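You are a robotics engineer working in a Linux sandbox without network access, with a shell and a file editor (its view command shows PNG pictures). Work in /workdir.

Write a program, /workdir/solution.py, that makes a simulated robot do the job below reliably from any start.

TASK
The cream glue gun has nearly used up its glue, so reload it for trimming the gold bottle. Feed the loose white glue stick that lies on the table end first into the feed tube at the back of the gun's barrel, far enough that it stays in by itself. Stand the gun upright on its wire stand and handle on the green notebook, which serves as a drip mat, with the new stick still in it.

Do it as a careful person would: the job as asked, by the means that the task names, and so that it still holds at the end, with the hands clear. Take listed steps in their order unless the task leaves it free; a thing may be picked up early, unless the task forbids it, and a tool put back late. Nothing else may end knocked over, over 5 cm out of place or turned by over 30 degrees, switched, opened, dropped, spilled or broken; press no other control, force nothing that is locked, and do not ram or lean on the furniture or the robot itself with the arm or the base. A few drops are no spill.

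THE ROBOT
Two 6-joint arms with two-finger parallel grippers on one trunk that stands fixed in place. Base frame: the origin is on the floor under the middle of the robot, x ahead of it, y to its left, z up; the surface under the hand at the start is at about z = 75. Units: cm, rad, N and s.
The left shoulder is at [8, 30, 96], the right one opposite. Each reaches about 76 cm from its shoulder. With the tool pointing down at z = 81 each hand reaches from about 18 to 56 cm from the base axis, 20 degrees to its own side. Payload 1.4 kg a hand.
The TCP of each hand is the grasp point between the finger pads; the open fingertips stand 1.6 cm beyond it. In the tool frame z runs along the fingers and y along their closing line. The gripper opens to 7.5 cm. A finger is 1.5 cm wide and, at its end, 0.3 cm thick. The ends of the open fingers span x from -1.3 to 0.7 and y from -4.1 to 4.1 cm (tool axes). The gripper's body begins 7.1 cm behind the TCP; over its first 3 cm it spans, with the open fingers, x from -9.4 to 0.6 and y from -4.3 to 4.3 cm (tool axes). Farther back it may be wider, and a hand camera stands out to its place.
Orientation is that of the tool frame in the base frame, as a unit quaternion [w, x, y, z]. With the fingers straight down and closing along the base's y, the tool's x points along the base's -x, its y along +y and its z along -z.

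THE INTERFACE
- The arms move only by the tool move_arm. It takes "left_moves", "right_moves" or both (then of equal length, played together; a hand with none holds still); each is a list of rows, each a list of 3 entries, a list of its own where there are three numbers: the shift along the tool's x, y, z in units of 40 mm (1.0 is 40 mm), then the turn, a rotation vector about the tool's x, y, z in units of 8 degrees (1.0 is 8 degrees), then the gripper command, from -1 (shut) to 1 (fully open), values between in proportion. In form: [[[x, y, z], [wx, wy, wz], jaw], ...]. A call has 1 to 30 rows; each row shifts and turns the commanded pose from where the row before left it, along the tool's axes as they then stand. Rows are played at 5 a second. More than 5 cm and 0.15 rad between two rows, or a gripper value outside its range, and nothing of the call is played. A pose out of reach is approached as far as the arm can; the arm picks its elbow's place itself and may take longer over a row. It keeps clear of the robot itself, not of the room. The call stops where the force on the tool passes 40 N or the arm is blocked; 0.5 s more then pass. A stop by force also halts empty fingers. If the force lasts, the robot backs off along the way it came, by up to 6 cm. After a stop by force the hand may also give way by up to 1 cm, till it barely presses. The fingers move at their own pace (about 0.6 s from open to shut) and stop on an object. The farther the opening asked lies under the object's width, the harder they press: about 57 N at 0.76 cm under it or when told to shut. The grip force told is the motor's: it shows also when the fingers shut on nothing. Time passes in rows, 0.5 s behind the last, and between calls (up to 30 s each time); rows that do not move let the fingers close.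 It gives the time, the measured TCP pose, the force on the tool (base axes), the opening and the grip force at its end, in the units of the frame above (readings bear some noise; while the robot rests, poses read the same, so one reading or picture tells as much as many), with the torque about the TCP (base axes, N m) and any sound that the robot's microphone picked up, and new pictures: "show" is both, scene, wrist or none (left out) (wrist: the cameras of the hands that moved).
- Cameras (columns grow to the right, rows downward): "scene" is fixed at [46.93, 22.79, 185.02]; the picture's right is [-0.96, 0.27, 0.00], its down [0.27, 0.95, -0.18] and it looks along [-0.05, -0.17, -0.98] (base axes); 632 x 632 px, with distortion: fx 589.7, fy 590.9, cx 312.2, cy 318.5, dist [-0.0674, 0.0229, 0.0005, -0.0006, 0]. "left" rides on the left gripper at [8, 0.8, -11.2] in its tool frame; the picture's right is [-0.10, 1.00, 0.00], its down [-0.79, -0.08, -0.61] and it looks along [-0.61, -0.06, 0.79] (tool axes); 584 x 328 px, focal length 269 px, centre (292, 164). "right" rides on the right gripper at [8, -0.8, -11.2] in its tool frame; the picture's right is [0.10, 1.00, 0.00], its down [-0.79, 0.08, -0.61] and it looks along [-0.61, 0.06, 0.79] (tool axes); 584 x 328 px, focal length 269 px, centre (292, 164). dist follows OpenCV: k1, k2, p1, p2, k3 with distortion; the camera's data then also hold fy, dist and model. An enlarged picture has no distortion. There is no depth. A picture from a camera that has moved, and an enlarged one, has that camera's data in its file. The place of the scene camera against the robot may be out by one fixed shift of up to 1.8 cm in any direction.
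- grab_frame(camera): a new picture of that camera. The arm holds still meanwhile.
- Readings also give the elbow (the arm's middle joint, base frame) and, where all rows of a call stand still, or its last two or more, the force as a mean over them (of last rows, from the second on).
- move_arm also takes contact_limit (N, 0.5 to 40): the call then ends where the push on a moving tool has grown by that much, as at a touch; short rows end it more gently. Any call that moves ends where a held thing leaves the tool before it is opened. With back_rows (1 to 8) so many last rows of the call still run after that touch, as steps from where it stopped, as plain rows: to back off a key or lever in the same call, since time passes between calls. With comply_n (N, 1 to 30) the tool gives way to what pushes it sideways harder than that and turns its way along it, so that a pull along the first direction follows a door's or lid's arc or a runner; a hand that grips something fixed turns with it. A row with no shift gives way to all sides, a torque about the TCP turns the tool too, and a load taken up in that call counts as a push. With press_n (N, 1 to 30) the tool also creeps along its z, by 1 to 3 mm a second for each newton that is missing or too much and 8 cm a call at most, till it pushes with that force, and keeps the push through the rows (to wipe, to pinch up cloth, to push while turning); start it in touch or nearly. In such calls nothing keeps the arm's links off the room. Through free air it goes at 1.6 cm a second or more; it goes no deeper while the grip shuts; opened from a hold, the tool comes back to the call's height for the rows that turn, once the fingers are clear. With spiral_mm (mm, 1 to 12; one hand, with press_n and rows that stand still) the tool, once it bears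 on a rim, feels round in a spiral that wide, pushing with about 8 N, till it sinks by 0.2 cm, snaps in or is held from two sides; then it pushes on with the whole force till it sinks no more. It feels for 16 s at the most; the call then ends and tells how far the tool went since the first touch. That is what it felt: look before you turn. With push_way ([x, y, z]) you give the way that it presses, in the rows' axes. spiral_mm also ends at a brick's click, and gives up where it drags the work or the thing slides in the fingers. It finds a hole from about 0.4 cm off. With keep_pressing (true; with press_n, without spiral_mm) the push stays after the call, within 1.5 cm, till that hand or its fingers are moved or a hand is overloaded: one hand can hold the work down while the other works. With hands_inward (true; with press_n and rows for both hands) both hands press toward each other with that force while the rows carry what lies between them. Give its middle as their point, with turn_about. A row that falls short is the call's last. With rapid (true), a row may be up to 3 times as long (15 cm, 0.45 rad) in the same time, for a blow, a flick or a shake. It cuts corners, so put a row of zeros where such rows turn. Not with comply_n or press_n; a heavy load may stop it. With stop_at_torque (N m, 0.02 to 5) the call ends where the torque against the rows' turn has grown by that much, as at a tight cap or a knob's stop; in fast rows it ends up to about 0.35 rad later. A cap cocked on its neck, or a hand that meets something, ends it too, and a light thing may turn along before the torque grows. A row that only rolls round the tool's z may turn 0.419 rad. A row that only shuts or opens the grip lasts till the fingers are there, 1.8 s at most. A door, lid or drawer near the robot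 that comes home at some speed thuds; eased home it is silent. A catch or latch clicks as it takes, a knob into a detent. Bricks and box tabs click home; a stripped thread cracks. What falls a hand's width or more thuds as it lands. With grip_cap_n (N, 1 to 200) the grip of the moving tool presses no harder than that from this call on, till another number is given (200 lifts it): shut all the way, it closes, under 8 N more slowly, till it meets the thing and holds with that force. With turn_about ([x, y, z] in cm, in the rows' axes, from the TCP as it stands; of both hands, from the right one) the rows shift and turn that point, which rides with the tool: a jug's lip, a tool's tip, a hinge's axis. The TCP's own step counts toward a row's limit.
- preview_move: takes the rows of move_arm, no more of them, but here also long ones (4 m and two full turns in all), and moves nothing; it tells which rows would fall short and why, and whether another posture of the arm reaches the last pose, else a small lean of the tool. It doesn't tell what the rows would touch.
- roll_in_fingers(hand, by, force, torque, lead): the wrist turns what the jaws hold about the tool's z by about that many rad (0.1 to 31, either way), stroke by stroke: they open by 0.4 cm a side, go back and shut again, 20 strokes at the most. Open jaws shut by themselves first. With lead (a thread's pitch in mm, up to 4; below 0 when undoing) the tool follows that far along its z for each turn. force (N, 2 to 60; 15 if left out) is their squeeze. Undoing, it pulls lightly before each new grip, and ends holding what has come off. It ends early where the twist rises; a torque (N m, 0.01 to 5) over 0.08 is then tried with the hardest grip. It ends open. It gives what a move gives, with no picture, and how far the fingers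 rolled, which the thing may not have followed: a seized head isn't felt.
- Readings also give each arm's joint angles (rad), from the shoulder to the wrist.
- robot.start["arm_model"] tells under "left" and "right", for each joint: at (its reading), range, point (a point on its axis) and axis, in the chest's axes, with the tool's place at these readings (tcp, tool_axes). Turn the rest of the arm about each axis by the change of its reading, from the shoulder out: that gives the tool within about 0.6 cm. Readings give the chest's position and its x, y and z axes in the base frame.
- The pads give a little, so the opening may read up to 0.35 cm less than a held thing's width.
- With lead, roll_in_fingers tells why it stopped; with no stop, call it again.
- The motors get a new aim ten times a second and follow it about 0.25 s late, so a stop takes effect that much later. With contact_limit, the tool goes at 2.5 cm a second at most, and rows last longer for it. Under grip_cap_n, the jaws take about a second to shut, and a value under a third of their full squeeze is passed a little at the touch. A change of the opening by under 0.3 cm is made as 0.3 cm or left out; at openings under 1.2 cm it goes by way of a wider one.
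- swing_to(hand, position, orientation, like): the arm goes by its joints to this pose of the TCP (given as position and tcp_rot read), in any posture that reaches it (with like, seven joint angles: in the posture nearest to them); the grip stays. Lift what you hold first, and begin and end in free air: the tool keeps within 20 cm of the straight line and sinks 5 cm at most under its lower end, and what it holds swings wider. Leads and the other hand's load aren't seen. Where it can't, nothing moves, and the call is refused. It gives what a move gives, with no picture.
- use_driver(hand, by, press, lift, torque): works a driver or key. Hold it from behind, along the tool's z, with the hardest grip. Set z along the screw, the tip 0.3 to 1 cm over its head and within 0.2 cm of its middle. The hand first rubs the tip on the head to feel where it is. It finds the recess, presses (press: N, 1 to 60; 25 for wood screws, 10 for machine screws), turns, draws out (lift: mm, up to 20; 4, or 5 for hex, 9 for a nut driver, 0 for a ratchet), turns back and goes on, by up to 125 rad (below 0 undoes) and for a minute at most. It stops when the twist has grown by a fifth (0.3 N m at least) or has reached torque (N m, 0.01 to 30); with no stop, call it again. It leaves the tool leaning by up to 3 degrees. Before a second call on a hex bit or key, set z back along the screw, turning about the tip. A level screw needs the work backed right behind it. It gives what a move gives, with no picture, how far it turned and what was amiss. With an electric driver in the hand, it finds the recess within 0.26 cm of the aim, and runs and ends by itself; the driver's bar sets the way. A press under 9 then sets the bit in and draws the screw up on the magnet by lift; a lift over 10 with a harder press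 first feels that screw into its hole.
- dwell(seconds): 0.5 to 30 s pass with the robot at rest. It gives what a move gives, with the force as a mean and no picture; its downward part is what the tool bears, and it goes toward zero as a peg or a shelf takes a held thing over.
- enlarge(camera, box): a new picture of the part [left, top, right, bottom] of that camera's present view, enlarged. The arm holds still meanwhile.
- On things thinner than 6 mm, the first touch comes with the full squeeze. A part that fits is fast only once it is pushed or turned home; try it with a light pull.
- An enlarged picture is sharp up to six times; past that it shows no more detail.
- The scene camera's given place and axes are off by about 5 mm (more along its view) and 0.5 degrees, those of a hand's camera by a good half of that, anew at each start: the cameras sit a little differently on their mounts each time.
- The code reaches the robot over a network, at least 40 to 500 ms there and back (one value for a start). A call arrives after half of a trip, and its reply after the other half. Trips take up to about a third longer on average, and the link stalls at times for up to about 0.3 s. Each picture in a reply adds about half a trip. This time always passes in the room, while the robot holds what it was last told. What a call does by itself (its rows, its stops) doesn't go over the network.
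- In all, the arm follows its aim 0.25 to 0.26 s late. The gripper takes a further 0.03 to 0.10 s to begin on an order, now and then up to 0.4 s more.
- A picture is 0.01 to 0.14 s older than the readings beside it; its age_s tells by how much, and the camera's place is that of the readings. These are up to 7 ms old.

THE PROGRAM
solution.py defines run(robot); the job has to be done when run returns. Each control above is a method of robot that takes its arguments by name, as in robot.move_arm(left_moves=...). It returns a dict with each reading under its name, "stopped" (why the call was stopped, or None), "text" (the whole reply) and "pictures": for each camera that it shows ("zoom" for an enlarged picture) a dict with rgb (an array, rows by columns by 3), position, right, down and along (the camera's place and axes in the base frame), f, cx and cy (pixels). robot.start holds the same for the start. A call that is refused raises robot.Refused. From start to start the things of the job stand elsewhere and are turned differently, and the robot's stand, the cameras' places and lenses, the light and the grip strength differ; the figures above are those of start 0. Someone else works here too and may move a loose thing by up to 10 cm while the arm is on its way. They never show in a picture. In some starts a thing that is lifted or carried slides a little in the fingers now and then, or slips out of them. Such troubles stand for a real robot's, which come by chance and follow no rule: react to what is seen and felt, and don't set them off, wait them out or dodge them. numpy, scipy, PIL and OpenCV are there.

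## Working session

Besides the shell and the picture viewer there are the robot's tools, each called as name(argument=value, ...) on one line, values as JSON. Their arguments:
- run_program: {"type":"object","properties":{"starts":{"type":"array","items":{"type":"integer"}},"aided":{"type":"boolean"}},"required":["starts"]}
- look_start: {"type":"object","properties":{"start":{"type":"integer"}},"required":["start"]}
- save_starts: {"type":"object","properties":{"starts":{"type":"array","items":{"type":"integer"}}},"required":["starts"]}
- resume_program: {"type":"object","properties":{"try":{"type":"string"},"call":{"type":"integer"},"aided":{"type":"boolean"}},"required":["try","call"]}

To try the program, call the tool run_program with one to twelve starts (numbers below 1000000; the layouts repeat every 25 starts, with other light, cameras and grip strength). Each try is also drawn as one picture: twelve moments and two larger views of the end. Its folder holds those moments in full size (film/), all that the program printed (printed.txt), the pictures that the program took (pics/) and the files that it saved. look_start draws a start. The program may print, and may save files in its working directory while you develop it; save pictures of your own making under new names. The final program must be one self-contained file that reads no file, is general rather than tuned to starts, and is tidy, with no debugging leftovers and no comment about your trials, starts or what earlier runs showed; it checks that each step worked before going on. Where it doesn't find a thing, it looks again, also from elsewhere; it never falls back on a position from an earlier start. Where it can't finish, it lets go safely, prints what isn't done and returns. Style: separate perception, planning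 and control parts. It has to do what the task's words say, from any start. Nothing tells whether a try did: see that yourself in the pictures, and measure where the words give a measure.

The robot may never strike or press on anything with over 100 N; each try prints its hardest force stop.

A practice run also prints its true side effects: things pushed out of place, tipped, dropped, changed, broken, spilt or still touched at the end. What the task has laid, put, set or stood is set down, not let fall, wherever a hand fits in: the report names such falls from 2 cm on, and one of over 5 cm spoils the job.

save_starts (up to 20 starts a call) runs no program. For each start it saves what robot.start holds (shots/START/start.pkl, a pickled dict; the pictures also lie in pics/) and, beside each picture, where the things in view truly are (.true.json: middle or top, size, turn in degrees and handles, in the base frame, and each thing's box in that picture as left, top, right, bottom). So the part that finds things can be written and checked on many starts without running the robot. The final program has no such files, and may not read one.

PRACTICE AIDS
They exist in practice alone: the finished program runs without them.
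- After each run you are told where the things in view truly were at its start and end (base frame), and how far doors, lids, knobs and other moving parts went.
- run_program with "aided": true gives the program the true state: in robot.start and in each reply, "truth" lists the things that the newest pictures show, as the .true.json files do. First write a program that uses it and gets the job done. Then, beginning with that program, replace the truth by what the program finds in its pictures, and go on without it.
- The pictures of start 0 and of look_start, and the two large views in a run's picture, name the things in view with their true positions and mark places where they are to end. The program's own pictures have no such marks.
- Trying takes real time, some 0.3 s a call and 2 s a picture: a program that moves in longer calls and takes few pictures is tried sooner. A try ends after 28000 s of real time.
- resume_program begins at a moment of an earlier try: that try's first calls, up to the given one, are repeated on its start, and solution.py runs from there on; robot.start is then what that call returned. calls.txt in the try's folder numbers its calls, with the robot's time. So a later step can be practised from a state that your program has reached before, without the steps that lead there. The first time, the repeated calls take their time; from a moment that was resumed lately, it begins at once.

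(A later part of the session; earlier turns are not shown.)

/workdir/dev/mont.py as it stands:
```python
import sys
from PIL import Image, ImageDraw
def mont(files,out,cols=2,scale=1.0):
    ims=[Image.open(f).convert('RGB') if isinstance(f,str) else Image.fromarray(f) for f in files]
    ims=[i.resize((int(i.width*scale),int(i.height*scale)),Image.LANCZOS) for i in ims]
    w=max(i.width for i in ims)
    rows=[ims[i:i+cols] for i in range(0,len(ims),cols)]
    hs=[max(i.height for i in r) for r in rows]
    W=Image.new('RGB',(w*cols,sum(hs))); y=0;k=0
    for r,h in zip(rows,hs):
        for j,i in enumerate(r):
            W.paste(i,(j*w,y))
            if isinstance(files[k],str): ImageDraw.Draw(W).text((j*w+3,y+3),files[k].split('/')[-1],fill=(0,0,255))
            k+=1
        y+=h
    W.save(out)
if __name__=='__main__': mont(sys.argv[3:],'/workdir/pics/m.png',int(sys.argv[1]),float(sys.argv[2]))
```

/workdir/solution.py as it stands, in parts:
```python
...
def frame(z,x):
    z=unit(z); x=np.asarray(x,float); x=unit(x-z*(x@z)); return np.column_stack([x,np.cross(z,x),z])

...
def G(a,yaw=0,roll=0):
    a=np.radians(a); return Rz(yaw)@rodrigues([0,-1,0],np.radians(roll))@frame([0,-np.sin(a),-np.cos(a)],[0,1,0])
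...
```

```bash
mkdir -p /workdir/src && cd /workdir && cat > src/a_geometry.py <<'EOF'
"""Reload the glue gun and stand it on the notebook.

The right hand picks up the loose stick and feeds it into the gun under the eyes of two
cameras. The left hand then lifts the gun, cord and all, and stands it on the notebook.
Units are cm, rad and N. Parts: geometry, shapes, perception, planning, control, the job.
"""
from dataclasses import dataclass

import cv2
import numpy as np
from scipy import ndimage
from scipy.spatial import ConvexHull
from scipy.spatial.transform import Rotation

TABLE_Z = 75.0
DEG = np.pi / 180
EX, EY, EZ = np.eye(3)


# ======================================================================================
# Geometry
# ======================================================================================

def unit(v):
    v = np.asarray(v, float)
    return v / np.linalg.norm(v, axis=-1, keepdims=True)


def turn(vector):
    """The rotation matrix of a rotation vector."""
    return cv2.Rodrigues(np.asarray(vector, float))[0]


def turn_vector(matrix):
    return Rotation.from_matrix(matrix).as_rotvec()


def turn_between(a, b):
    """The smallest rotation vector that takes direction a to direction b."""
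    axis = np.cross(a, b)
    size = np.linalg.norm(axis)
    return axis / size * np.arctan2(size, a @ b) if size > 1e-9 else np.zeros(3)


def axes_from(z, x):
    """Right-handed axes with this z, and with x as near to the given one as can be."""
    z = unit(z)
    x = unit(x - z * (z @ x))
    return np.column_stack([x, np.cross(z, x), z])


def wrapped(angle, period=2 * np.pi):
    return (angle + period / 2) % period - period / 2


class Pose:
    """A place p and axes R (as columns)."""

    def __init__(self, p, R=np.eye(3)):
        self.p = np.array(p, float)
        self.R = np.array(R, float)

    @classmethod
    def level(cls, x, y, z, yaw):
        return cls([x, y, z], turn(EZ * yaw))

    def __call__(self, points):
        return np.asarray(points, float) @ self.R.T + self.p

    def __matmul__(self, other):
        return Pose(self(other.p), self.R @ other.R)

    def inverse(self):
        return Pose(-self.R.T @ self.p, self.R.T)

    def shifted(self, shift):
        return Pose(self.p + shift, self.R)

    def turned(self, vector, about=None):
        about = self.p if about is None else about
        rotation = turn(vector)
        return Pose(about + rotation @ (self.p - about), rotation @ self.R)

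    def toward(self, other, share):
        return Pose(self.p + share * (other.p - self.p),
                    turn(share * turn_vector(other.R @ self.R.T)) @ self.R)

    def distance(self, other):
        return np.linalg.norm(self.p - other.p)

    def angle(self, other):
        return np.linalg.norm(turn_vector(other.R @ self.R.T))

    @property
    def yaw(self):
        """How far the y axis is turned about the vertical."""
        return np.arctan2(-self.R[0, 1], self.R[1, 1])

    @property
    def tilt(self):
        return np.arccos(np.clip(self.R[2, 2], -1, 1))


EOF
cat > src/b_shapes.py <<'EOF'
# ======================================================================================
# Shapes of the things of the job
# ======================================================================================

class Part:
    """A convex piece of a thing, all of one colour."""

    def __init__(self, colour, points):
        hull = ConvexHull(np.vstack(points))
        self.colour = colour
        self.points = hull.points[hull.vertices]
        self.faces = np.unique(hull.equations.round(4), axis=0)

    def hides(self, eye, points, grown=0.0):
        """For each point, whether this part lies on the way from the eye to it."""
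        normals, offsets = self.faces[:, :3], self.faces[:, 3] - grown
        height = normals @ eye + offsets
        slope = (points - eye) @ normals.T
        crossing = -height / np.where(np.abs(slope) < 1e-9, 1e-9, slope)
        enters = np.where(slope < -1e-9, crossing, 0.0).max(axis=1)
        leaves = np.where(slope >= -1e-9, crossing, 1.0).min(axis=1)
        return enters < np.minimum(leaves, 1.0)

    def clearance(self, points):
        """A lower bound on the distance of the nearest of these points."""
        return (points @ self.faces[:, :3].T + self.faces[:, 3]).max(axis=1).min()


def ring(centre, axis, radius, count=32):
    angles = np.arange(count) * 2 * np.pi / count
    return centre + radius * (np.outer(np.cos(angles), EX)
                              + np.outer(np.sin(angles), np.cross(EX, unit(axis))))


def rib(top_y, top_z, low_y, low_z, half_width, squareness=0.55):
    """A rounded cross-section of the gun's housing between two points of its profile."""
    angles = np.arange(24) * np.pi / 12
    across, up = (np.sign(v) * np.abs(v) ** squareness for v in (np.cos(angles), np.sin(angles)))
    top, low = np.array([0, top_y, top_z]), np.array([0, low_y, low_z])
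    return (top + low) / 2 + np.outer(across, EX * half_width) + np.outer(up, (top - low) / 2)


# The gun's own axes, as it stands: y toward the nozzle, z up, the origin under the tube's mouth.
MOUTH = np.array([0.0, 0.0, 11.96])
BORE = np.array([0.0, np.cos(31 * DEG), -np.sin(31 * DEG)])
BORE_DEPTH = 4.0
NOZZLE = MOUTH + 16.6 * BORE
FEET = np.array([[-2.7, 8.75, 0], [2.7, 8.75, 0], [-1.0, -5.6, 0], [1.0, -5.6, 0]])
BARREL_RIBS = [(0.9, 12.7, 0.15, 10.9, 1.1), (2.3, 12.9, 0.3, 9.7, 1.55), (5.0, 11.6, 2.7, 7.7, 1.75), (8.0, 9.9, 5.7, 6.2, 1.75), (11.0, 7.7, 8.7, 3.9, 1.55), (12.3, 6.1, 10.5, 3.15, 1.25), (12.75, 5.4, 11.7, 3.65, 0.9)]
HANDLE_RIBS = [(-8.0, 2.2, -5.8, -0.05, 1.15), (-7.7, 3.1, -5.1, 0.1, 1.35), (-4.5, 6.1, -2.0, 3.3, 1.35), (1.5, 10.7, 3.3, 7.7, 1.35)]
COLLAR_RINGS = [(0.0, 1.0), (0.45, 1.05)]
NOZZLE_RINGS = [(14.5, 0.8), (15.9, 0.3)]


def gun_parts():
    return [
        Part("black", [ring(MOUTH + s * BORE, BORE, r) for s, r in COLLAR_RINGS]),
        Part("cream", [rib(*r) for r in BARREL_RIBS]),
        Part("cream", [rib(*r) for r in HANDLE_RIBS]),
        Part("black", [ring(MOUTH + s * BORE, BORE, r) for s, r in NOZZLE_RINGS]),
        Part("black", [ring([0, -7.4, 1.3], [0, 1, 0.2], 0.45), ring([0, -9.45, 0.85], [0, 1, 0.2], 0.35)]),
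        Part("black", [[(x, y, z) for y, z in ((-1.2, 3.9), (0, 2.8), (1.5, 2.2), (2.7, 2.15), (3.2, 6.6), (1.5, 6.2))]
                       for x in (-0.6, 0.6)]),
        Part("black", [[(x, 8.75 + y, 0.12 + z) for y in (-0.1, 0.1) for z in (-0.1, 0.1)] for x in (-2.5, 2.5)]),
    ]


GUN = gun_parts()

# The stick's own axes: y along it, toward the end that goes in first.
STICK_HALF, STICK_RADIUS = 5.0, 0.55
STICK_TIP = EY * STICK_HALF
STICK = [Part("white", [ring(end * STICK_TIP, EY, STICK_RADIUS) for end in (-1, 1)])]

# The notebook's own axes: y along it, the origin in the middle of its cover.
BOOK_HALF = np.array([7.5, 10.5])
BOOK_HEIGHT = 1.3


EOF
cat > src/c_track.py <<'EOF'
# ======================================================================================
# Perception: pictures, colours, and fitting a shape's outline
# ======================================================================================

class Picture:
    """A camera picture with the place and lens that took it."""

    def __init__(self, data):
        self.rgb = np.asarray(data["rgb"])
        axes = np.column_stack([data["right"], data["down"], data["along"]])
        self.pose = Pose(data["position"], Rotation.from_matrix(axes).as_matrix())
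        self.focal = np.array([data["f"], data.get("fy") or data["f"]], float)
        self.centre = np.array([data["cx"], data["cy"]], float) - 0.5
        self.dist = np.array(data["dist"], float) if data.get("dist") is not None else None
        self.size = np.array(self.rgb.shape[1::-1])

    def project(self, points):
        local = (np.asarray(points, float) - self.pose.p) @ self.pose.R
        depth = np.maximum(local[..., 2], 0.5)
        x, y = local[..., 0] / depth, local[..., 1] / depth
        if self.dist is not None:
            k1, k2, p1, p2, k3 = self.dist
            r2 = np.minimum(x * x + y * y, 2.0)
            gain = 1 + r2 * (k1 + r2 * (k2 + r2 * k3))
            x, y = (x * gain + 2 * p1 * x * y + p2 * (r2 + 2 * x * x),
                    y * gain + p1 * (r2 + 2 * y * y) + 2 * p2 * x * y)
        return np.stack([x, y], axis=-1) * self.focal + self.centre

    def scale(self, points):
        """Pixels to the cm at these points."""
        return self.focal[0] / np.maximum((points - self.pose.p) @ self.pose.R[:, 2], 0.5)

    def shows(self, pixels, border=2):
        return ((pixels >= border) & (pixels <= self.size - 1 - border)).all(axis=-1)


def sample(image, pixels, outside=None):
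    """The image's values at these pixels; beyond its border the nearest ones, or `outside`."""
    flat = np.asarray(pixels, np.float32).reshape(-1, 2)
    count, width = len(flat), 1024
    grid = np.zeros((count // width + 1, width, 2), np.float32)
    grid.reshape(-1, 2)[:count] = np.clip(flat, -9, 9999)
    mode = cv2.BORDER_REPLICATE if outside is None else cv2.BORDER_CONSTANT
    values = cv2.remap(image, grid, None, cv2.INTER_LINEAR, borderMode=mode, borderValue=outside or 0)
    return values.reshape(-1, *image.shape[2:])[:count].reshape(*pixels.shape[:-1], *image.shape[2:])


def ramp(value, low, high):
    return np.clip((value - low) / (high - low), 0, 1)


def tones(rgb):
    """Log brightness, green against red, and blue against red."""
    logs = np.log(np.asarray(rgb, np.float32) + 12)
    return np.stack([logs.mean(axis=-1), logs[..., 1] - logs[..., 0], logs[..., 2] - logs[..., 0]], axis=-1)


def outline(parts, pose, picture, spacing):
    """Points on the visible outline of each part: own place, outward normal in the picture, part."""
    eye = pose.inverse()(picture.pose.p)
    places, normals, owners = [], [], []
    for index, part in enumerate(parts):
        world = pose(part.points)
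        if ((world - picture.pose.p) @ picture.pose.R[:, 2]).min() < 1.0:
            continue
        pixels = picture.project(world)
        first = cv2.convexHull(pixels.astype(np.float32), returnPoints=False)[:, 0]
        second = np.roll(first, -1)
        sides = pixels[second] - pixels[first]
        lengths = np.linalg.norm(sides, axis=1) / picture.scale(world[first]) + 1e-9
        ends = np.cumsum(lengths)
        step = spacing * (0.5 if part.colour == "black" else 1.0)
        marks = np.arange(step / 2, ends[-1], step)
        side = np.searchsorted(ends, marks)
        share = (1 - (ends[side] - marks) / lengths[side])[:, None]
        place = part.points[first[side]] * (1 - share) + part.points[second[side]] * share
        normal = unit(sides[side][:, ::-1] * [1, -1])
        normal *= np.sign(np.sum(normal * (pixels[first[side]] - pixels.mean(axis=0)), axis=1))[:, None]
        keep = picture.shows(picture.project(pose(place)))
        for other in parts:
            if other is not part and keep.any():
                alike = other.colour == part.colour
                probe = place[keep] + unit(place[keep] - eye) * (30.0 if alike else -0.4)
                keep[keep] = ~other.hides(eye, probe, 0.1 if alike else 0.0)
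        places.append(place[keep])
        normals.append(normal[keep])
        owners.append(np.full(keep.sum(), index))
    if not places:
        return np.zeros((0, 3)), np.zeros((0, 2)), np.zeros(0, int)
    return np.vstack(places), np.vstack(normals), np.concatenate(owners)


class EdgeProbes:
    """Short lines across a shape's expected outline, with how much each spot looks like its edge."""

    STEPS = 20

    def __init__(self, parts, pose, picture, reach, spacing=0.3):
        self.picture = picture
        self.places, self.normals, self.owners = outline(parts, pose, picture, spacing)
        world = pose(self.places)
        self.pixels = picture.project(world)
        self.scale = picture.scale(world)
        self.offsets = np.linspace(-reach, reach, 2 * self.STEPS + 1)
        self.strength = np.zeros((len(world), len(self.offsets)))
        if len(world):
            colours = np.array([part.colour for part in parts])[self.owners]
            self._measure(colours[:, None], reach / self.STEPS, spacing)

    def _measure(self, colours, step, spacing):
        typical = np.median(self.scale)
        blur = max(0.7, 0.6 * step * typical)
        image = cv2.GaussianBlur(self.picture.rgb.astype(np.float32), (0, 0), blur)
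        across = (self.normals * self.scale[:, None])[:, None]
        along = across[..., ::-1] * [1, -1]
        spots = self.pixels[:, None] + self.offsets[None, :, None] * across
        gap = 1.6 * np.hypot(blur, 0.8) / typical

        def colour_at(shift):
            return np.mean([sample(image, spots + shift * across + k * spacing * along)
                            for k in (-0.2, -0.1, 0.0, 0.1, 0.2)], axis=0)

        inner, outer = tones(colour_at(-gap)), tones(colour_at(gap))
        change = outer - inner
        contrast = np.linalg.norm(change * [1.0, 1.5, 1.0], axis=-1)
        light = ramp(inner[..., 0], np.log(70), np.log(100))
        paler = ramp(change[..., 2], 0.35, 0.1) + ramp(change[..., 0], -0.3, -0.6)
        pale_edge = contrast / (contrast + 0.12) * light * np.minimum(paler, 1)
        dark = ramp(inner[..., 0], np.log(125), np.log(85))
        brighter = np.maximum(change[..., 0], 0)
        dark_edge = brighter / (brighter + 0.25) * dark
        steepness = np.linalg.norm(colour_at(gap / 3) - colour_at(-gap / 3), axis=-1)
        span = 2 * int(1.5 * gap / step) + 1
        crest = (steepness / (ndimage.maximum_filter1d(steepness, max(span, 3), axis=1) + 1e-6)) ** 3
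        self.strength = np.where(colours == "black", dark_edge, pale_edge) * crest * self.picture.shows(spots)

    def expected(self, pose):
        """Where on each line the outline lies for this pose (cm, outward)."""
        moved = self.picture.project(pose(self.places)) - self.pixels
        return np.sum(moved * self.normals, axis=-1) / self.scale

    def pull(self, pose, window):
        """For each line: where the edge nearest to the outline lies, and how sure that is."""
        nearness = np.exp(-0.5 * ((self.offsets - self.expected(pose)[:, None]) / window) ** 2)
        weighted = self.strength * nearness
        best = self.offsets[weighted.argmax(axis=1)]
        step = self.offsets[1] - self.offsets[0]
        width = np.maximum(2.5 * step, 3.0 / self.scale)[:, None]
        mass = self.strength ** 2 * (np.abs(self.offsets - best[:, None]) <= width) + 1e-12
        return (mass * self.offsets).sum(axis=1) / mass.sum(axis=1), weighted.max(axis=1)


@dataclass
class Fit:
    pose: Pose
    support: list       # for each picture: how well each outline point lies on an edge
    owners: list        # for each picture: the part that each outline point belongs to

    def quality(self, picture=0, part=None):
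        chosen = self.support[picture] if part is None else self.support[picture][self.owners[picture] == part]
        return float(chosen.sum() / max(len(chosen), 8))


def fit_outline(parts, pose, pictures, freedom, reaches, about=(0, 0, 0), prior=None):
    """Move a shape until its outline lies on the edges in the pictures.

    `freedom` tells how far it may be from `prior` (from its first pose if there is none): shifts
    along its own axes, then turns round them about the point `about`. `reaches` are the widths
    of the search, round by round.
    """
    about = np.asarray(about, float)
    prior = prior or pose
    stiffness = np.diag(1 / np.maximum(freedom, 1e-5) ** 2)

    def nudged(base, twist):
        return base @ Pose(twist[:3]).turned(twist[3:], about + twist[:3])

    for reach in reaches:
        probes = [EdgeProbes(parts, pose, picture, reach) for picture in pictures]
        for window in np.array([0.6, 0.45, 0.35, 0.25, 0.25]) * reach:
            away = prior.inverse() @ pose
            matrix = stiffness.copy()
            vector = -stiffness @ np.concatenate([away(about) - about, turn_vector(away.R)])
            for probe in probes:
                if not len(probe.places):
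                    continue
                now = probe.expected(pose)
                slopes = np.column_stack([(probe.expected(nudged(pose, 1e-4 * e)) - now) / 1e-4
                                          for e in np.eye(6)])
                found, sure = probe.pull(pose, window)
                weights = (sure / (0.03 + window)) ** 2
                matrix += slopes.T @ (slopes * weights[:, None])
                vector += slopes.T @ (weights * (found - now))
            pose = nudged(pose, np.linalg.solve(matrix, vector))
    support = [probe.pull(pose, 0.3 * reaches[-1])[1] if len(probe.places) else np.zeros(0) for probe in probes]
    return Fit(pose, support, [probe.owners for probe in probes])


EOF
cat > dev/lib.py <<'EOF'
import glob,pickle,sys,json,time
sys.path.insert(0,'/workdir/dev')
exec(compile(''.join(open(f).read() for f in sorted(glob.glob('/workdir/src/*.py'))),'/workdir/solution_all.py','exec'))
from mont import mont
np.set_printoptions(precision=2,suppress=True,linewidth=200)
def draw(pic,items,scale=1.0):
    im=cv2.resize(pic.rgb,None,fx=scale,fy=scale,interpolation=cv2.INTER_CUBIC)
    for parts,pose in items:
        pl,n,o=outline(parts,pose,pic,.2)
        for u,k in zip((pic.project(pose(pl))+.5)*scale-.5,o):
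            cv2.circle(im,(int(u[0]*16),int(u[1]*16)),14,{'black':(0,255,0),'cream':(0,0,255),'white':(255,0,255)}.get(parts[k].colour,(0,255,255)),-1,cv2.LINE_AA,4)
    return im
def load(run): return pickle.load(open(glob.glob(f'/workdir/runs/{run}*/log.pkl')[0],'rb'))
def tr(rep,name):
    for t in rep.get('truth') or []:
        if t['name']==name: return t
EOF
cat > dev/t7.py <<'EOF'
from lib import *
ims=[]
for run,gx,tags in(('002',57,['sz','side1z','side2z']),('005',52,['s0','backz','side1z','frz']),('004',57,['sz'])):
    D=dict(load(run))
    for t in tags:
        pic=Picture(D[t]['pictures']['zoom']); P0=Pose([gx,-9.63,75]); t0=time.time()
        sc=pic.pose.p[2]>150
        best=None
        for dx,dy in [(0,0),(1,0),(-1,0),(0,1),(0,-1)]:
            f=fit_outline(GUN,P0.shifted(pic.pose.R@[dx,dy,0]),[pic],[2,2,2]+[.01 if sc else .1]*3,[2,1,.5,.25],about=[0,2,8],prior=P0)
            if best is None or f.quality()>best.quality(): best=f
        f=best
        print(run,t,f.pose(MOUTH)-P0(MOUTH),turn_vector(f.pose.R)/DEG,round(f.quality(),2),round(time.time()-t0,2))
        ims.append(draw(pic,[(GUN,f.pose)]))
ims.sort(key=lambda i:i.shape[0],reverse=True)
mont(ims,'/workdir/pics/m.png',3)
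EOF
cd dev; python3 t7.py
```

```text
002 sz [ 0.07 -0.57  1.96] [-0.07 -0.23  0.09] 0.43 0.29
002 side1z [ 0.35  0.08 -0.85] [-0.07  7.19 -1.51] 0.43 0.31
002 side2z [-0.08  0.17 -1.18] [ 0.06 10.63 -0.69] 0.49 0.2
005 s0 [ 0.42 -0.15 -0.83] [-0.26 -0.26 -0.28] 0.37 0.3
005 backz [-0.1  -0.03 -0.04] [ 5.13  2.73 -1.01] 0.69 0.13
005 side1z [-1.8  -1.79  0.06] [0.12 1.25 0.85] 0.13 0.29
005 frz [-0.19 -0.82 -0.17] [-2.06 -4.02 -1.5 ] 0.46 0.19
004 sz [ 0.22 -1.09  0.56] [-0.17 -0.13  0.12] 0.48 0.25
```

View /workdir/pics/m.png

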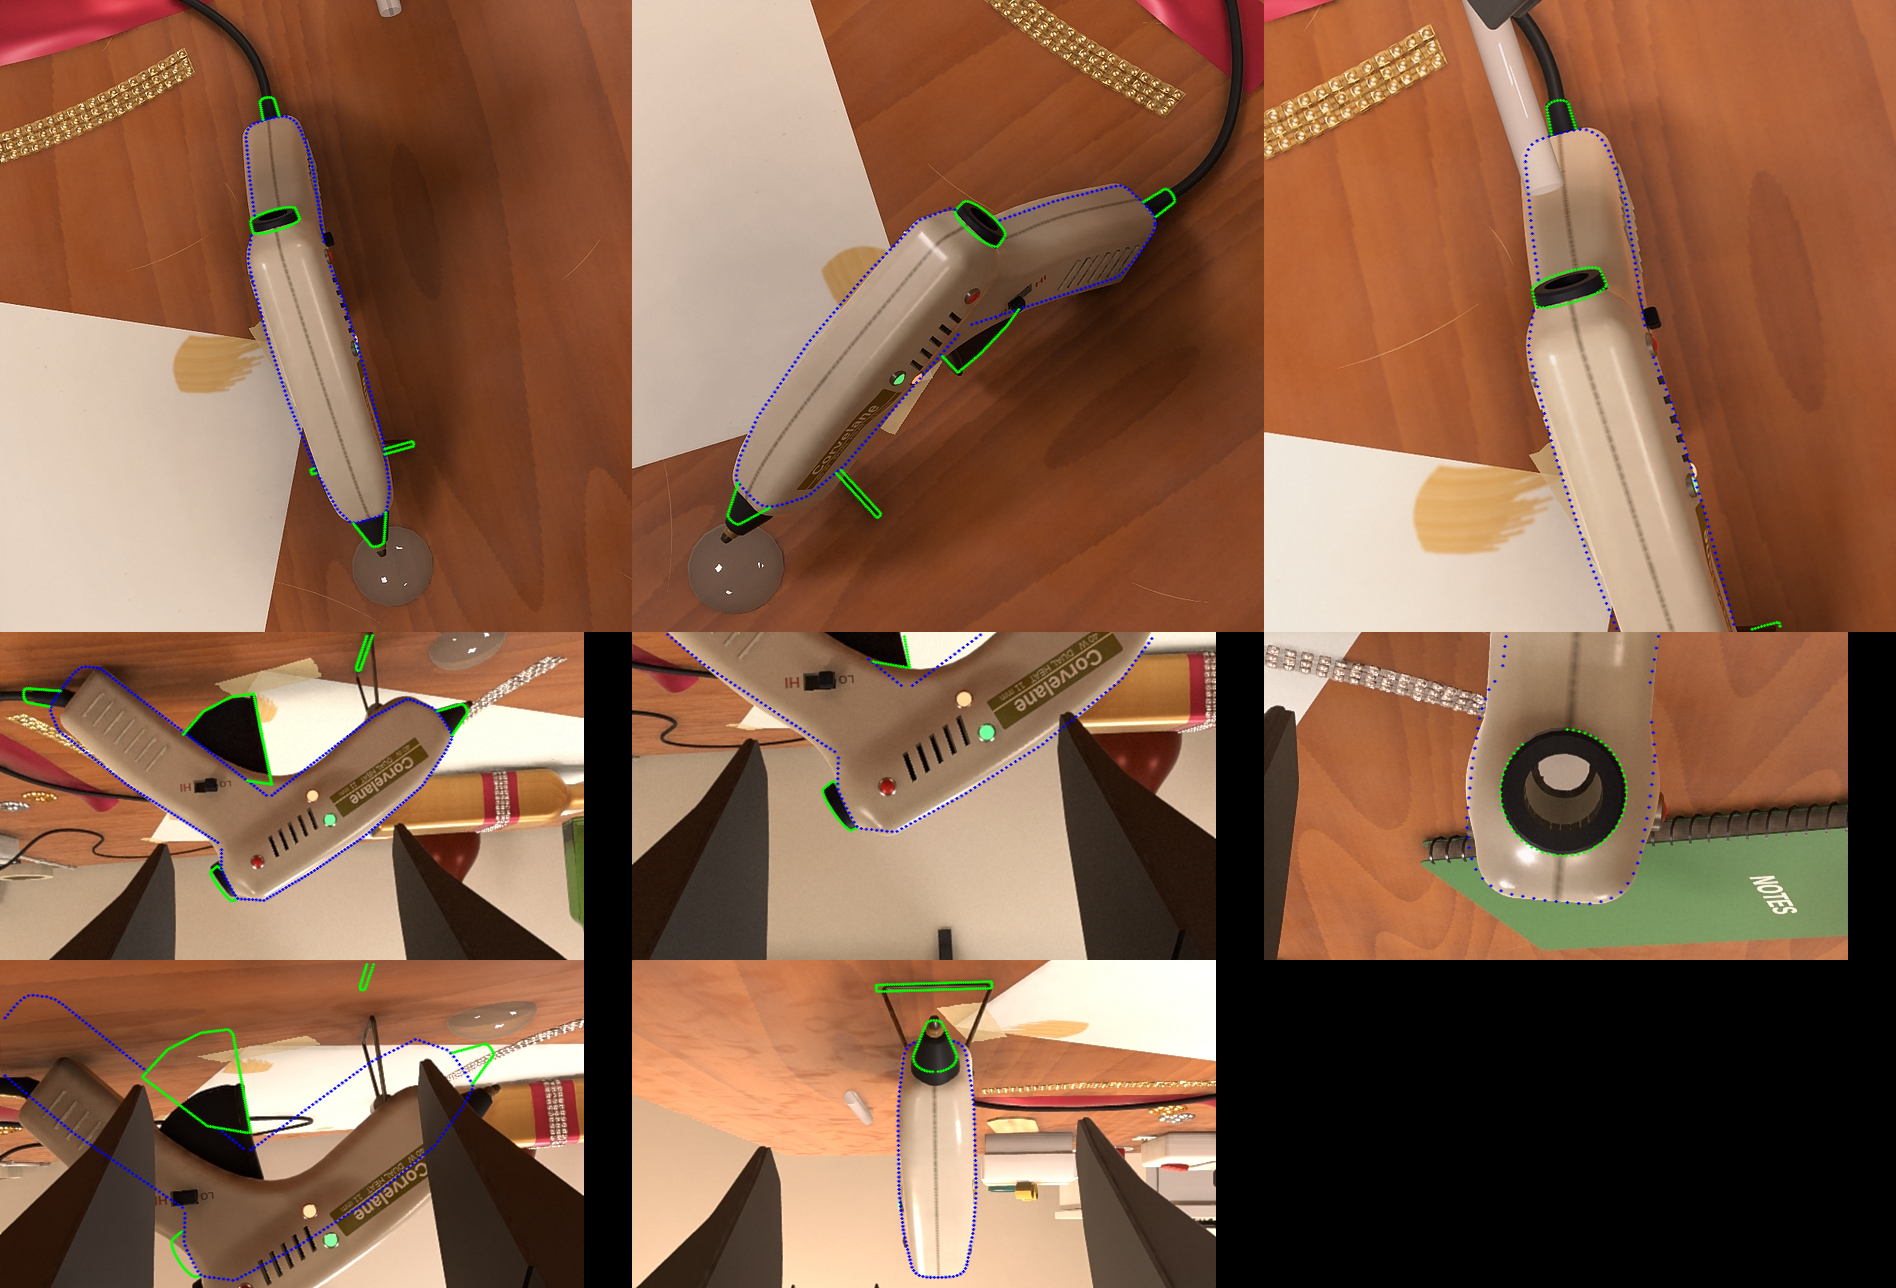

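```bash
cd /workdir && cat > src/e_arm.py <<'EOF'
# ======================================================================================
# Planning: what an arm can reach
# ======================================================================================

class ArmModel:
    """Kinematics of one arm: base yaw, three pitch joints, wrist yaw and roll."""

    LEAST_BEND = 0.25

    def __init__(self, model, chest):
        used = np.linalg.norm(model["axis"], axis=1) > 0.5
        self.rest = np.array(model["at"])[used]
        self.limits = np.array(model["range"])[used]
        self.points = chest(np.array(model["point"])[used])
        self.axes = unit(np.array(model["axis"])[used]) @ chest.R.T
        self.tool = chest @ Pose(model["tcp"], Rotation.from_matrix(np.array(model["tool_axes"]).T).as_matrix())
        wrist = self.points[5] + self.axes[5] * ((self.points[4] - self.points[5]) @ self.axes[5])
        self.wrist_in_tool = self.tool.inverse()(wrist)
        ahead = np.cross(self.axes[1], EZ)
        self.rest_bearing = np.arctan2(ahead[1], ahead[0])
        flat = np.array([[(p - self.points[0]) @ ahead, p[2]] for p in (*self.points[1:4], wrist)])
        links = np.diff(flat, axis=0)
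        self.shoulder = flat[0]
        self.lengths = np.linalg.norm(links, axis=1)
        self.rest_slopes = np.arctan2(links[:, 0], links[:, 1])
        self.rest_slopes[1:] %= 2 * np.pi
        straight = self.rest[2] - (self.rest_slopes[1] - self.rest_slopes[0])
        self.limits[2, 0] = straight + self.LEAST_BEND

    def forward(self, joints):
        """The tool's pose, and a point and the direction of each joint's axis."""
        motion, points, axes = Pose([0, 0, 0]), [], []
        for point, axis, change in zip(self.points, self.axes, joints - self.rest):
            points.append(motion(point))
            axes.append(motion.R @ axis)
            motion = motion @ Pose([0, 0, 0]).turned(axis * change, point)
        return motion @ self.tool, np.array(points), np.array(axes)

    def inverse(self, pose):
        """The joint angles for this pose; for one too far off, those of the stretched arm."""
        wrist, pointing = pose(self.wrist_in_tool), pose.R[:, 2]
        out = (wrist - self.points[0]) * [1, 1, 0]
        last_slope = np.pi - np.arctan2(pointing @ unit(out), -pointing[2])
        span = (np.array([np.linalg.norm(out), wrist[2]]) - self.shoulder
                - self.lengths[2] * np.array([np.sin(last_slope), np.cos(last_slope)]))
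        upper, lower = self.lengths[:2]
        bend = np.arccos(np.clip((span @ span - upper ** 2 - lower ** 2) / (2 * upper * lower), -1, 1))
        slope = np.arctan2(*span) - np.arctan2(lower * np.sin(bend), upper + lower * np.cos(bend))
        joints = self.rest.copy()
        joints[0] += (np.arctan2(out[1], out[0]) - self.rest_bearing) * self.axes[0, 2]
        joints[1:4] += np.diff(np.array([slope, slope + bend, last_slope]) - self.rest_slopes, prepend=0)
        for joint, column in ((4, 2), (5, 0)):
            reached, _, axes = self.forward(joints)
            axis, have, want = axes[joint], reached.R[:, column], pose.R[:, column]
            joints[joint] += np.arctan2(np.cross(have, want) @ axis, have @ want - (have @ axis) * (want @ axis))
        return joints

    def margin(self, *poses):
        """The least room that any joint has left at these poses (below 0: out of reach)."""
        joints = np.array([self.inverse(pose) for pose in poses])
        return min((joints - self.limits[:, 0]).min(), (self.limits[:, 1] - joints).min())

    def jacobian(self, joints, point):
        """How a point that rides with the tool, and the tool's axes, move with each joint."""
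        _, points, axes = self.forward(joints)
        return np.vstack([np.cross(axes, point - points).T, axes.T])

    def route(self, start, goal):
        """Poses from start to goal: the straight way if that is in reach, else the way by the joints."""
        shares = np.linspace(0, 1, 13)[1:]
        straight = [start.toward(goal, share) for share in shares]
        steps = np.diff([self.inverse(pose) for pose in [start] + straight], axis=0)
        if self.margin(*straight) > min(0.02, self.margin(start, goal) - 0.01) and np.abs(steps).max() < 0.6:
            return [goal]
        first, last = self.inverse(start), self.inverse(goal)
        return [self.forward(first + share * (last - first))[0] for share in shares[:-1]] + [goal]


EOF
cat > src/g_control.py <<'EOF'
# ======================================================================================
# Control: hands and cameras
# ======================================================================================

class Trouble(Exception):
    """A step of the job did not work."""


class Hand:
    """One arm, moved to poses in the base frame."""

    FULL_GAP = 7.5
    FRICTION_PLAY = np.array([3.0, 12.0, 7.0, 7.0, 7.0, 4.5]) / 1000   # lead that a joint needs to move

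    def __init__(self, robot, side):
        self.robot, self.side = robot, side
        self.reading = robot.start
        chest = Pose(robot.start["chest position"], np.array(robot.start["chest axes"]).T)
        self.model = ArmModel(robot.start["arm_model"][side], chest)
        self.home = self.aim = self.pose
        self.opening = self.gap if robot.start[side + "_grip_force"] < 5 else 0.0

    @property
    def pose(self):
        w, x, y, z = self.reading[self.side + "_tcp_rot"]
        return Pose(self.reading[self.side + "_position"], Rotation.from_quat([x, y, z, w]).as_matrix())

    @property
    def gap(self):
        return self.reading[self.side + "_finger_gap"]

    def follow(self, poses, step=2.5, rest=0):
        """Command the tool through these poses, `step` cm a row. Tells whether all rows were played."""
        aims = []
        for pose in poses:
            start = aims[-1] if aims else self.aim
            count = max(1, int(np.ceil(max(start.distance(pose) / step, start.angle(pose) / min(0.13, 0.05 * step)))))
            aims += [start.toward(pose, (i + 1) / count) for i in range(count)]
        aims += [aims[-1]] * rest
        return all(self._play(aims[i:i + 30]) for i in range(0, len(aims), 30))

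    def _play(self, aims):
        jaw = float(np.clip(2 * self.opening / self.FULL_GAP - 1, -1, 1))
        changes = [a.inverse() @ b for a, b in zip([self.aim] + aims, aims)]
        rows = [[(c.p / 4).tolist(), (turn_vector(c.R) / (8 * DEG)).tolist(), jaw] for c in changes]
        self.reading = self.robot.move_arm(**{self.side + "_moves": rows})
        played = not self.reading["stopped"] and "out of reach" not in self.reading["text"]
        self.aim = aims[-1] if played else self.pose
        return played

    def move(self, goal, step=2.5, rest=0):
        return self.follow(self.model.route(self.aim, goal), step, rest)

    def set_opening(self, opening):
        self.opening = opening
        return self.follow([self.aim], rest=2)

    def step_joints(self, change, step=1.0):
        """Turn the joints by this much from where they are, with the lead that their friction takes."""
        joints = self.model.inverse(self.pose)
        lead = self.model.inverse(self.aim) - joints
        way = np.sign(change)
        pushed = change + way * np.maximum(way * lead, 0.8 * self.FRICTION_PLAY)
        lead = np.where(np.abs(change) > 4e-4, pushed, 0.7 * lead)
        limits = self.model.limits
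        return self.follow([self.model.forward(np.clip(joints + lead, limits[:, 0], limits[:, 1]))[0]], step)

    def nudge(self, goal, point, wrist_only=False):
        """One step that brings `point` (tool axes) to where it is with the tool at `goal`."""
        pose = self.pose
        error = np.concatenate([goal(point) - pose(point), turn_vector(goal.R @ pose.R.T)])
        weights = np.array([1, 1, 1, 4, 4, 4.0])
        effort = np.array([30, 400, 400, 1, 1, 1.0]) if wrist_only else np.full(6, 0.5)
        slopes = self.model.jacobian(self.model.inverse(pose), pose(point)) * weights[:, None]
        change = np.linalg.solve(slopes.T @ slopes + np.diag(effort ** 2), slopes.T @ (error * weights))
        return self.step_joints(change)

    def settle(self, goal, point=(0, 0, 0), tolerance=0.2, tries=4):
        """Work off what friction leaves between the tool and its goal. Gives what is left (cm)."""
        for _ in range(tries):
            error = np.linalg.norm(goal(point) - self.pose(point))
            askew = goal.angle(self.pose) > 1.5 * DEG
            if error < tolerance and not askew:
                break
            self.nudge(goal, point, wrist_only=error < 0.25 and not askew)
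        return np.linalg.norm(goal(point) - self.pose(point))


class Cameras:
    """Takes pictures, whole or enlarged round given points."""

    def __init__(self, robot, hands):
        self.robot = robot
        self.hands = {hand.side: hand for hand in hands}
        self.lenses = {name: self.whole(name) for name in ("scene", *self.hands)}
        self.mounts = {side: hand.pose.inverse() @ self.lenses[side].pose for side, hand in self.hands.items()}

    def whole(self, name):
        return Picture(self.robot.grab_frame(camera=name)["pictures"][name])

    def close_up(self, name, points, border):
        """An enlarged picture that shows these points with `border` cm round them."""
        lens = self.lenses[name]
        if name in self.hands:
            lens.pose = self.hands[name].pose @ self.mounts[name]
        points = np.atleast_2d(points)
        pixels, room = lens.project(points), border * lens.scale(points)[:, None]
        low = np.clip((pixels - room).min(axis=0), 0, lens.size)
        high = np.clip((pixels + room).max(axis=0), 0, lens.size)
        size = lens.size * np.clip(((high - low) / lens.size).max(), 1 / 6, 1)
        corner = np.clip((low + high - size) / 2, 0, lens.size - size)
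        box = [int(round(v)) for v in (*corner, *(corner + size))]
        return Picture(self.robot.enlarge(camera=name, box=box)["pictures"]["zoom"])


EOF
cat > dev/spy.py <<'EOF'

# ---- development only: log every reply ----
import pickle as _pk, traceback as _tb
np.set_printoptions(precision=2,suppress=True,linewidth=200)
LOG=[]; TAG=['']; TRUTH={}; LINES=[]
def say(*a): LINES.append(f'[{len(LOG)-1}] '+' '.join(str(round(x,2)) if isinstance(x,float) else str(x) for x in a))
class Spy:
    def __init__(s,r):
        s._r=r; s.start=r.start; s.Refused=r.Refused; s._note('start',r.start)
    def _note(s,n,rep):
        LOG.append((TAG[0] or n,rep)); TAG[0]=''
        for t in rep.get('truth') or []: TRUTH[t['name']]=t
        if rep.get('stopped'): say('STOPPED',rep['stopped'])
        for l in rep.get('text','').split('\n'):
            if 'out of reach' in l or 'sound' in l or 'heard' in l: say('TEXT',l)
    def __getattr__(s,n):
        def f(**kw):
            rep=getattr(s._r,n)(**kw); s._note(n+':'+kw.get('camera',''),rep); return rep
        return f
def tag(t): TAG[0]=t
def _wrap(fn):
    def run(robot):
        try: fn(Spy(robot))
        except Exception: print(_tb.format_exc()[-900:])
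        finally:
            _pk.dump(LOG,open('log.pkl','wb')); open('log.txt','w').write('\n'.join(LINES)+'\n')
    return run
EOF
cat > dev/mk.sh <<'EOF'
#!/bin/bash
cd /workdir; cat src/*.py dev/spy.py "$@" > solution.py; echo "run=_wrap(run)" >> solution.py; python3 -c "import solution"
EOF
chmod +x dev/mk.sh
cat > dev/e6.py <<'EOF'
def grip(d,a,roll):
    d=unit(d); n=unit(np.cross(d,EZ)); dn=np.cross(d,n); dn=dn*np.cos(roll*DEG)+n*np.sin(roll*DEG)
    return axes_from(dn*np.cos(a*DEG)+d*np.sin(a*DEG),d)
def run(robot):
    L,R=Hand(robot,'left'),Hand(robot,'right'); C=Cameras(robot,[L,R])
    gx=TRUTH['glue gun']['centre'][0]; G=Pose([gx,-9.63,75]); ends=G([[0,-9.5,1],NOZZLE,MOUTH])
    tag('s_gun'); C.close_up('scene',ends,4)
    S=np.array(TRUTH['glue stick']['centre'])
    tag('s_stick'); C.close_up('scene',S,9)
    R.opening=3.0
    for k in range(4):
        Rr=grip(EY,28,12); P=Pose(S-1.1*Rr[:,2],Rr)
        R.move(P.shifted([0,0,3])); R.settle(P.shifted([0,0,3])); tag('r_hover'); C.close_up('right',[S-EY*5,S+EY*5],2)
        t=TRUTH['glue stick']; say(t)
        if np.linalg.norm(S-t['centre'])<.2: break
        S=np.array(t['centre'])
    R.move(P.shifted([0,0,-.8]),1,2); say('down',R.pose.p-P.p); tag('r_down'); C.close_up('right',[S-EY*5,S+EY*5],2)
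    R.set_opening(0); say('gap',R.gap,R.pose.p-P.p)
    R.move(P.shifted([0,0,6])); tag('r_lift'); C.close_up('right',R.pose([[5,0,4],[-5,0,-1]]),1.5); say(TRUTH['glue stick'],R.gap)
    d=BORE; M=G(MOUTH); Rr=grip(d,28,65); P=Pose(M-d*8-1.1*Rr[:,2],Rr)
    R.move(P.shifted([-4,-2,1])); tag('s_stage'); C.close_up('scene',[M,R.pose.p],4); tag('r_stage'); C.close_up('right',R.pose([[7,0,4],[0,0,1]]),1.5)
    R.move(P); R.settle(P)
    for so in(2.5,1.2,.6):
        C.whole('right'); c=np.array(TRUTH['glue stick']['centre']); say('stick',c,R.gap,R.pose.inverse()(c))
        if R.gap<.5: break
        P=Pose(R.pose.p+M-d*(5+so)-c,Rr); say('left',R.settle(P,[4.4,0,3.5],.05,8))
        tag(f's_near{so}'); C.close_up('scene',M,4)
        tag(f'r_wide{so}'); robot.enlarge(camera='right',box=[60,0,380,180])
        tag(f'r_near{so}'); robot.enlarge(camera='right',box=[200,0,370,96])
    R.move(R.aim.shifted([-6,-10,3]))
    a=60*DEG; Rl=turn(EZ*DEG*{52:0,57:3,62:16}[round(gx)])@axes_from([0,-np.sin(a),-np.cos(a)],EY); P=Pose(G([0,4.6,9]),Rl)
    L.move(L.home.shifted([0,0,5]))
    for k in(12,7):
        Q=P.shifted([0,k,k*.25]); L.move(Q); L.settle(Q); tag(f'l_pre{k}'); C.close_up('left',G([[0,2,13],[0,9,0],[0,14,3]]),3); say(TRUTH['glue gun'],TRUTH['notebook']['centre'])
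EOF
dev/mk.sh dev/e6.py
```

```text
(no output)
```

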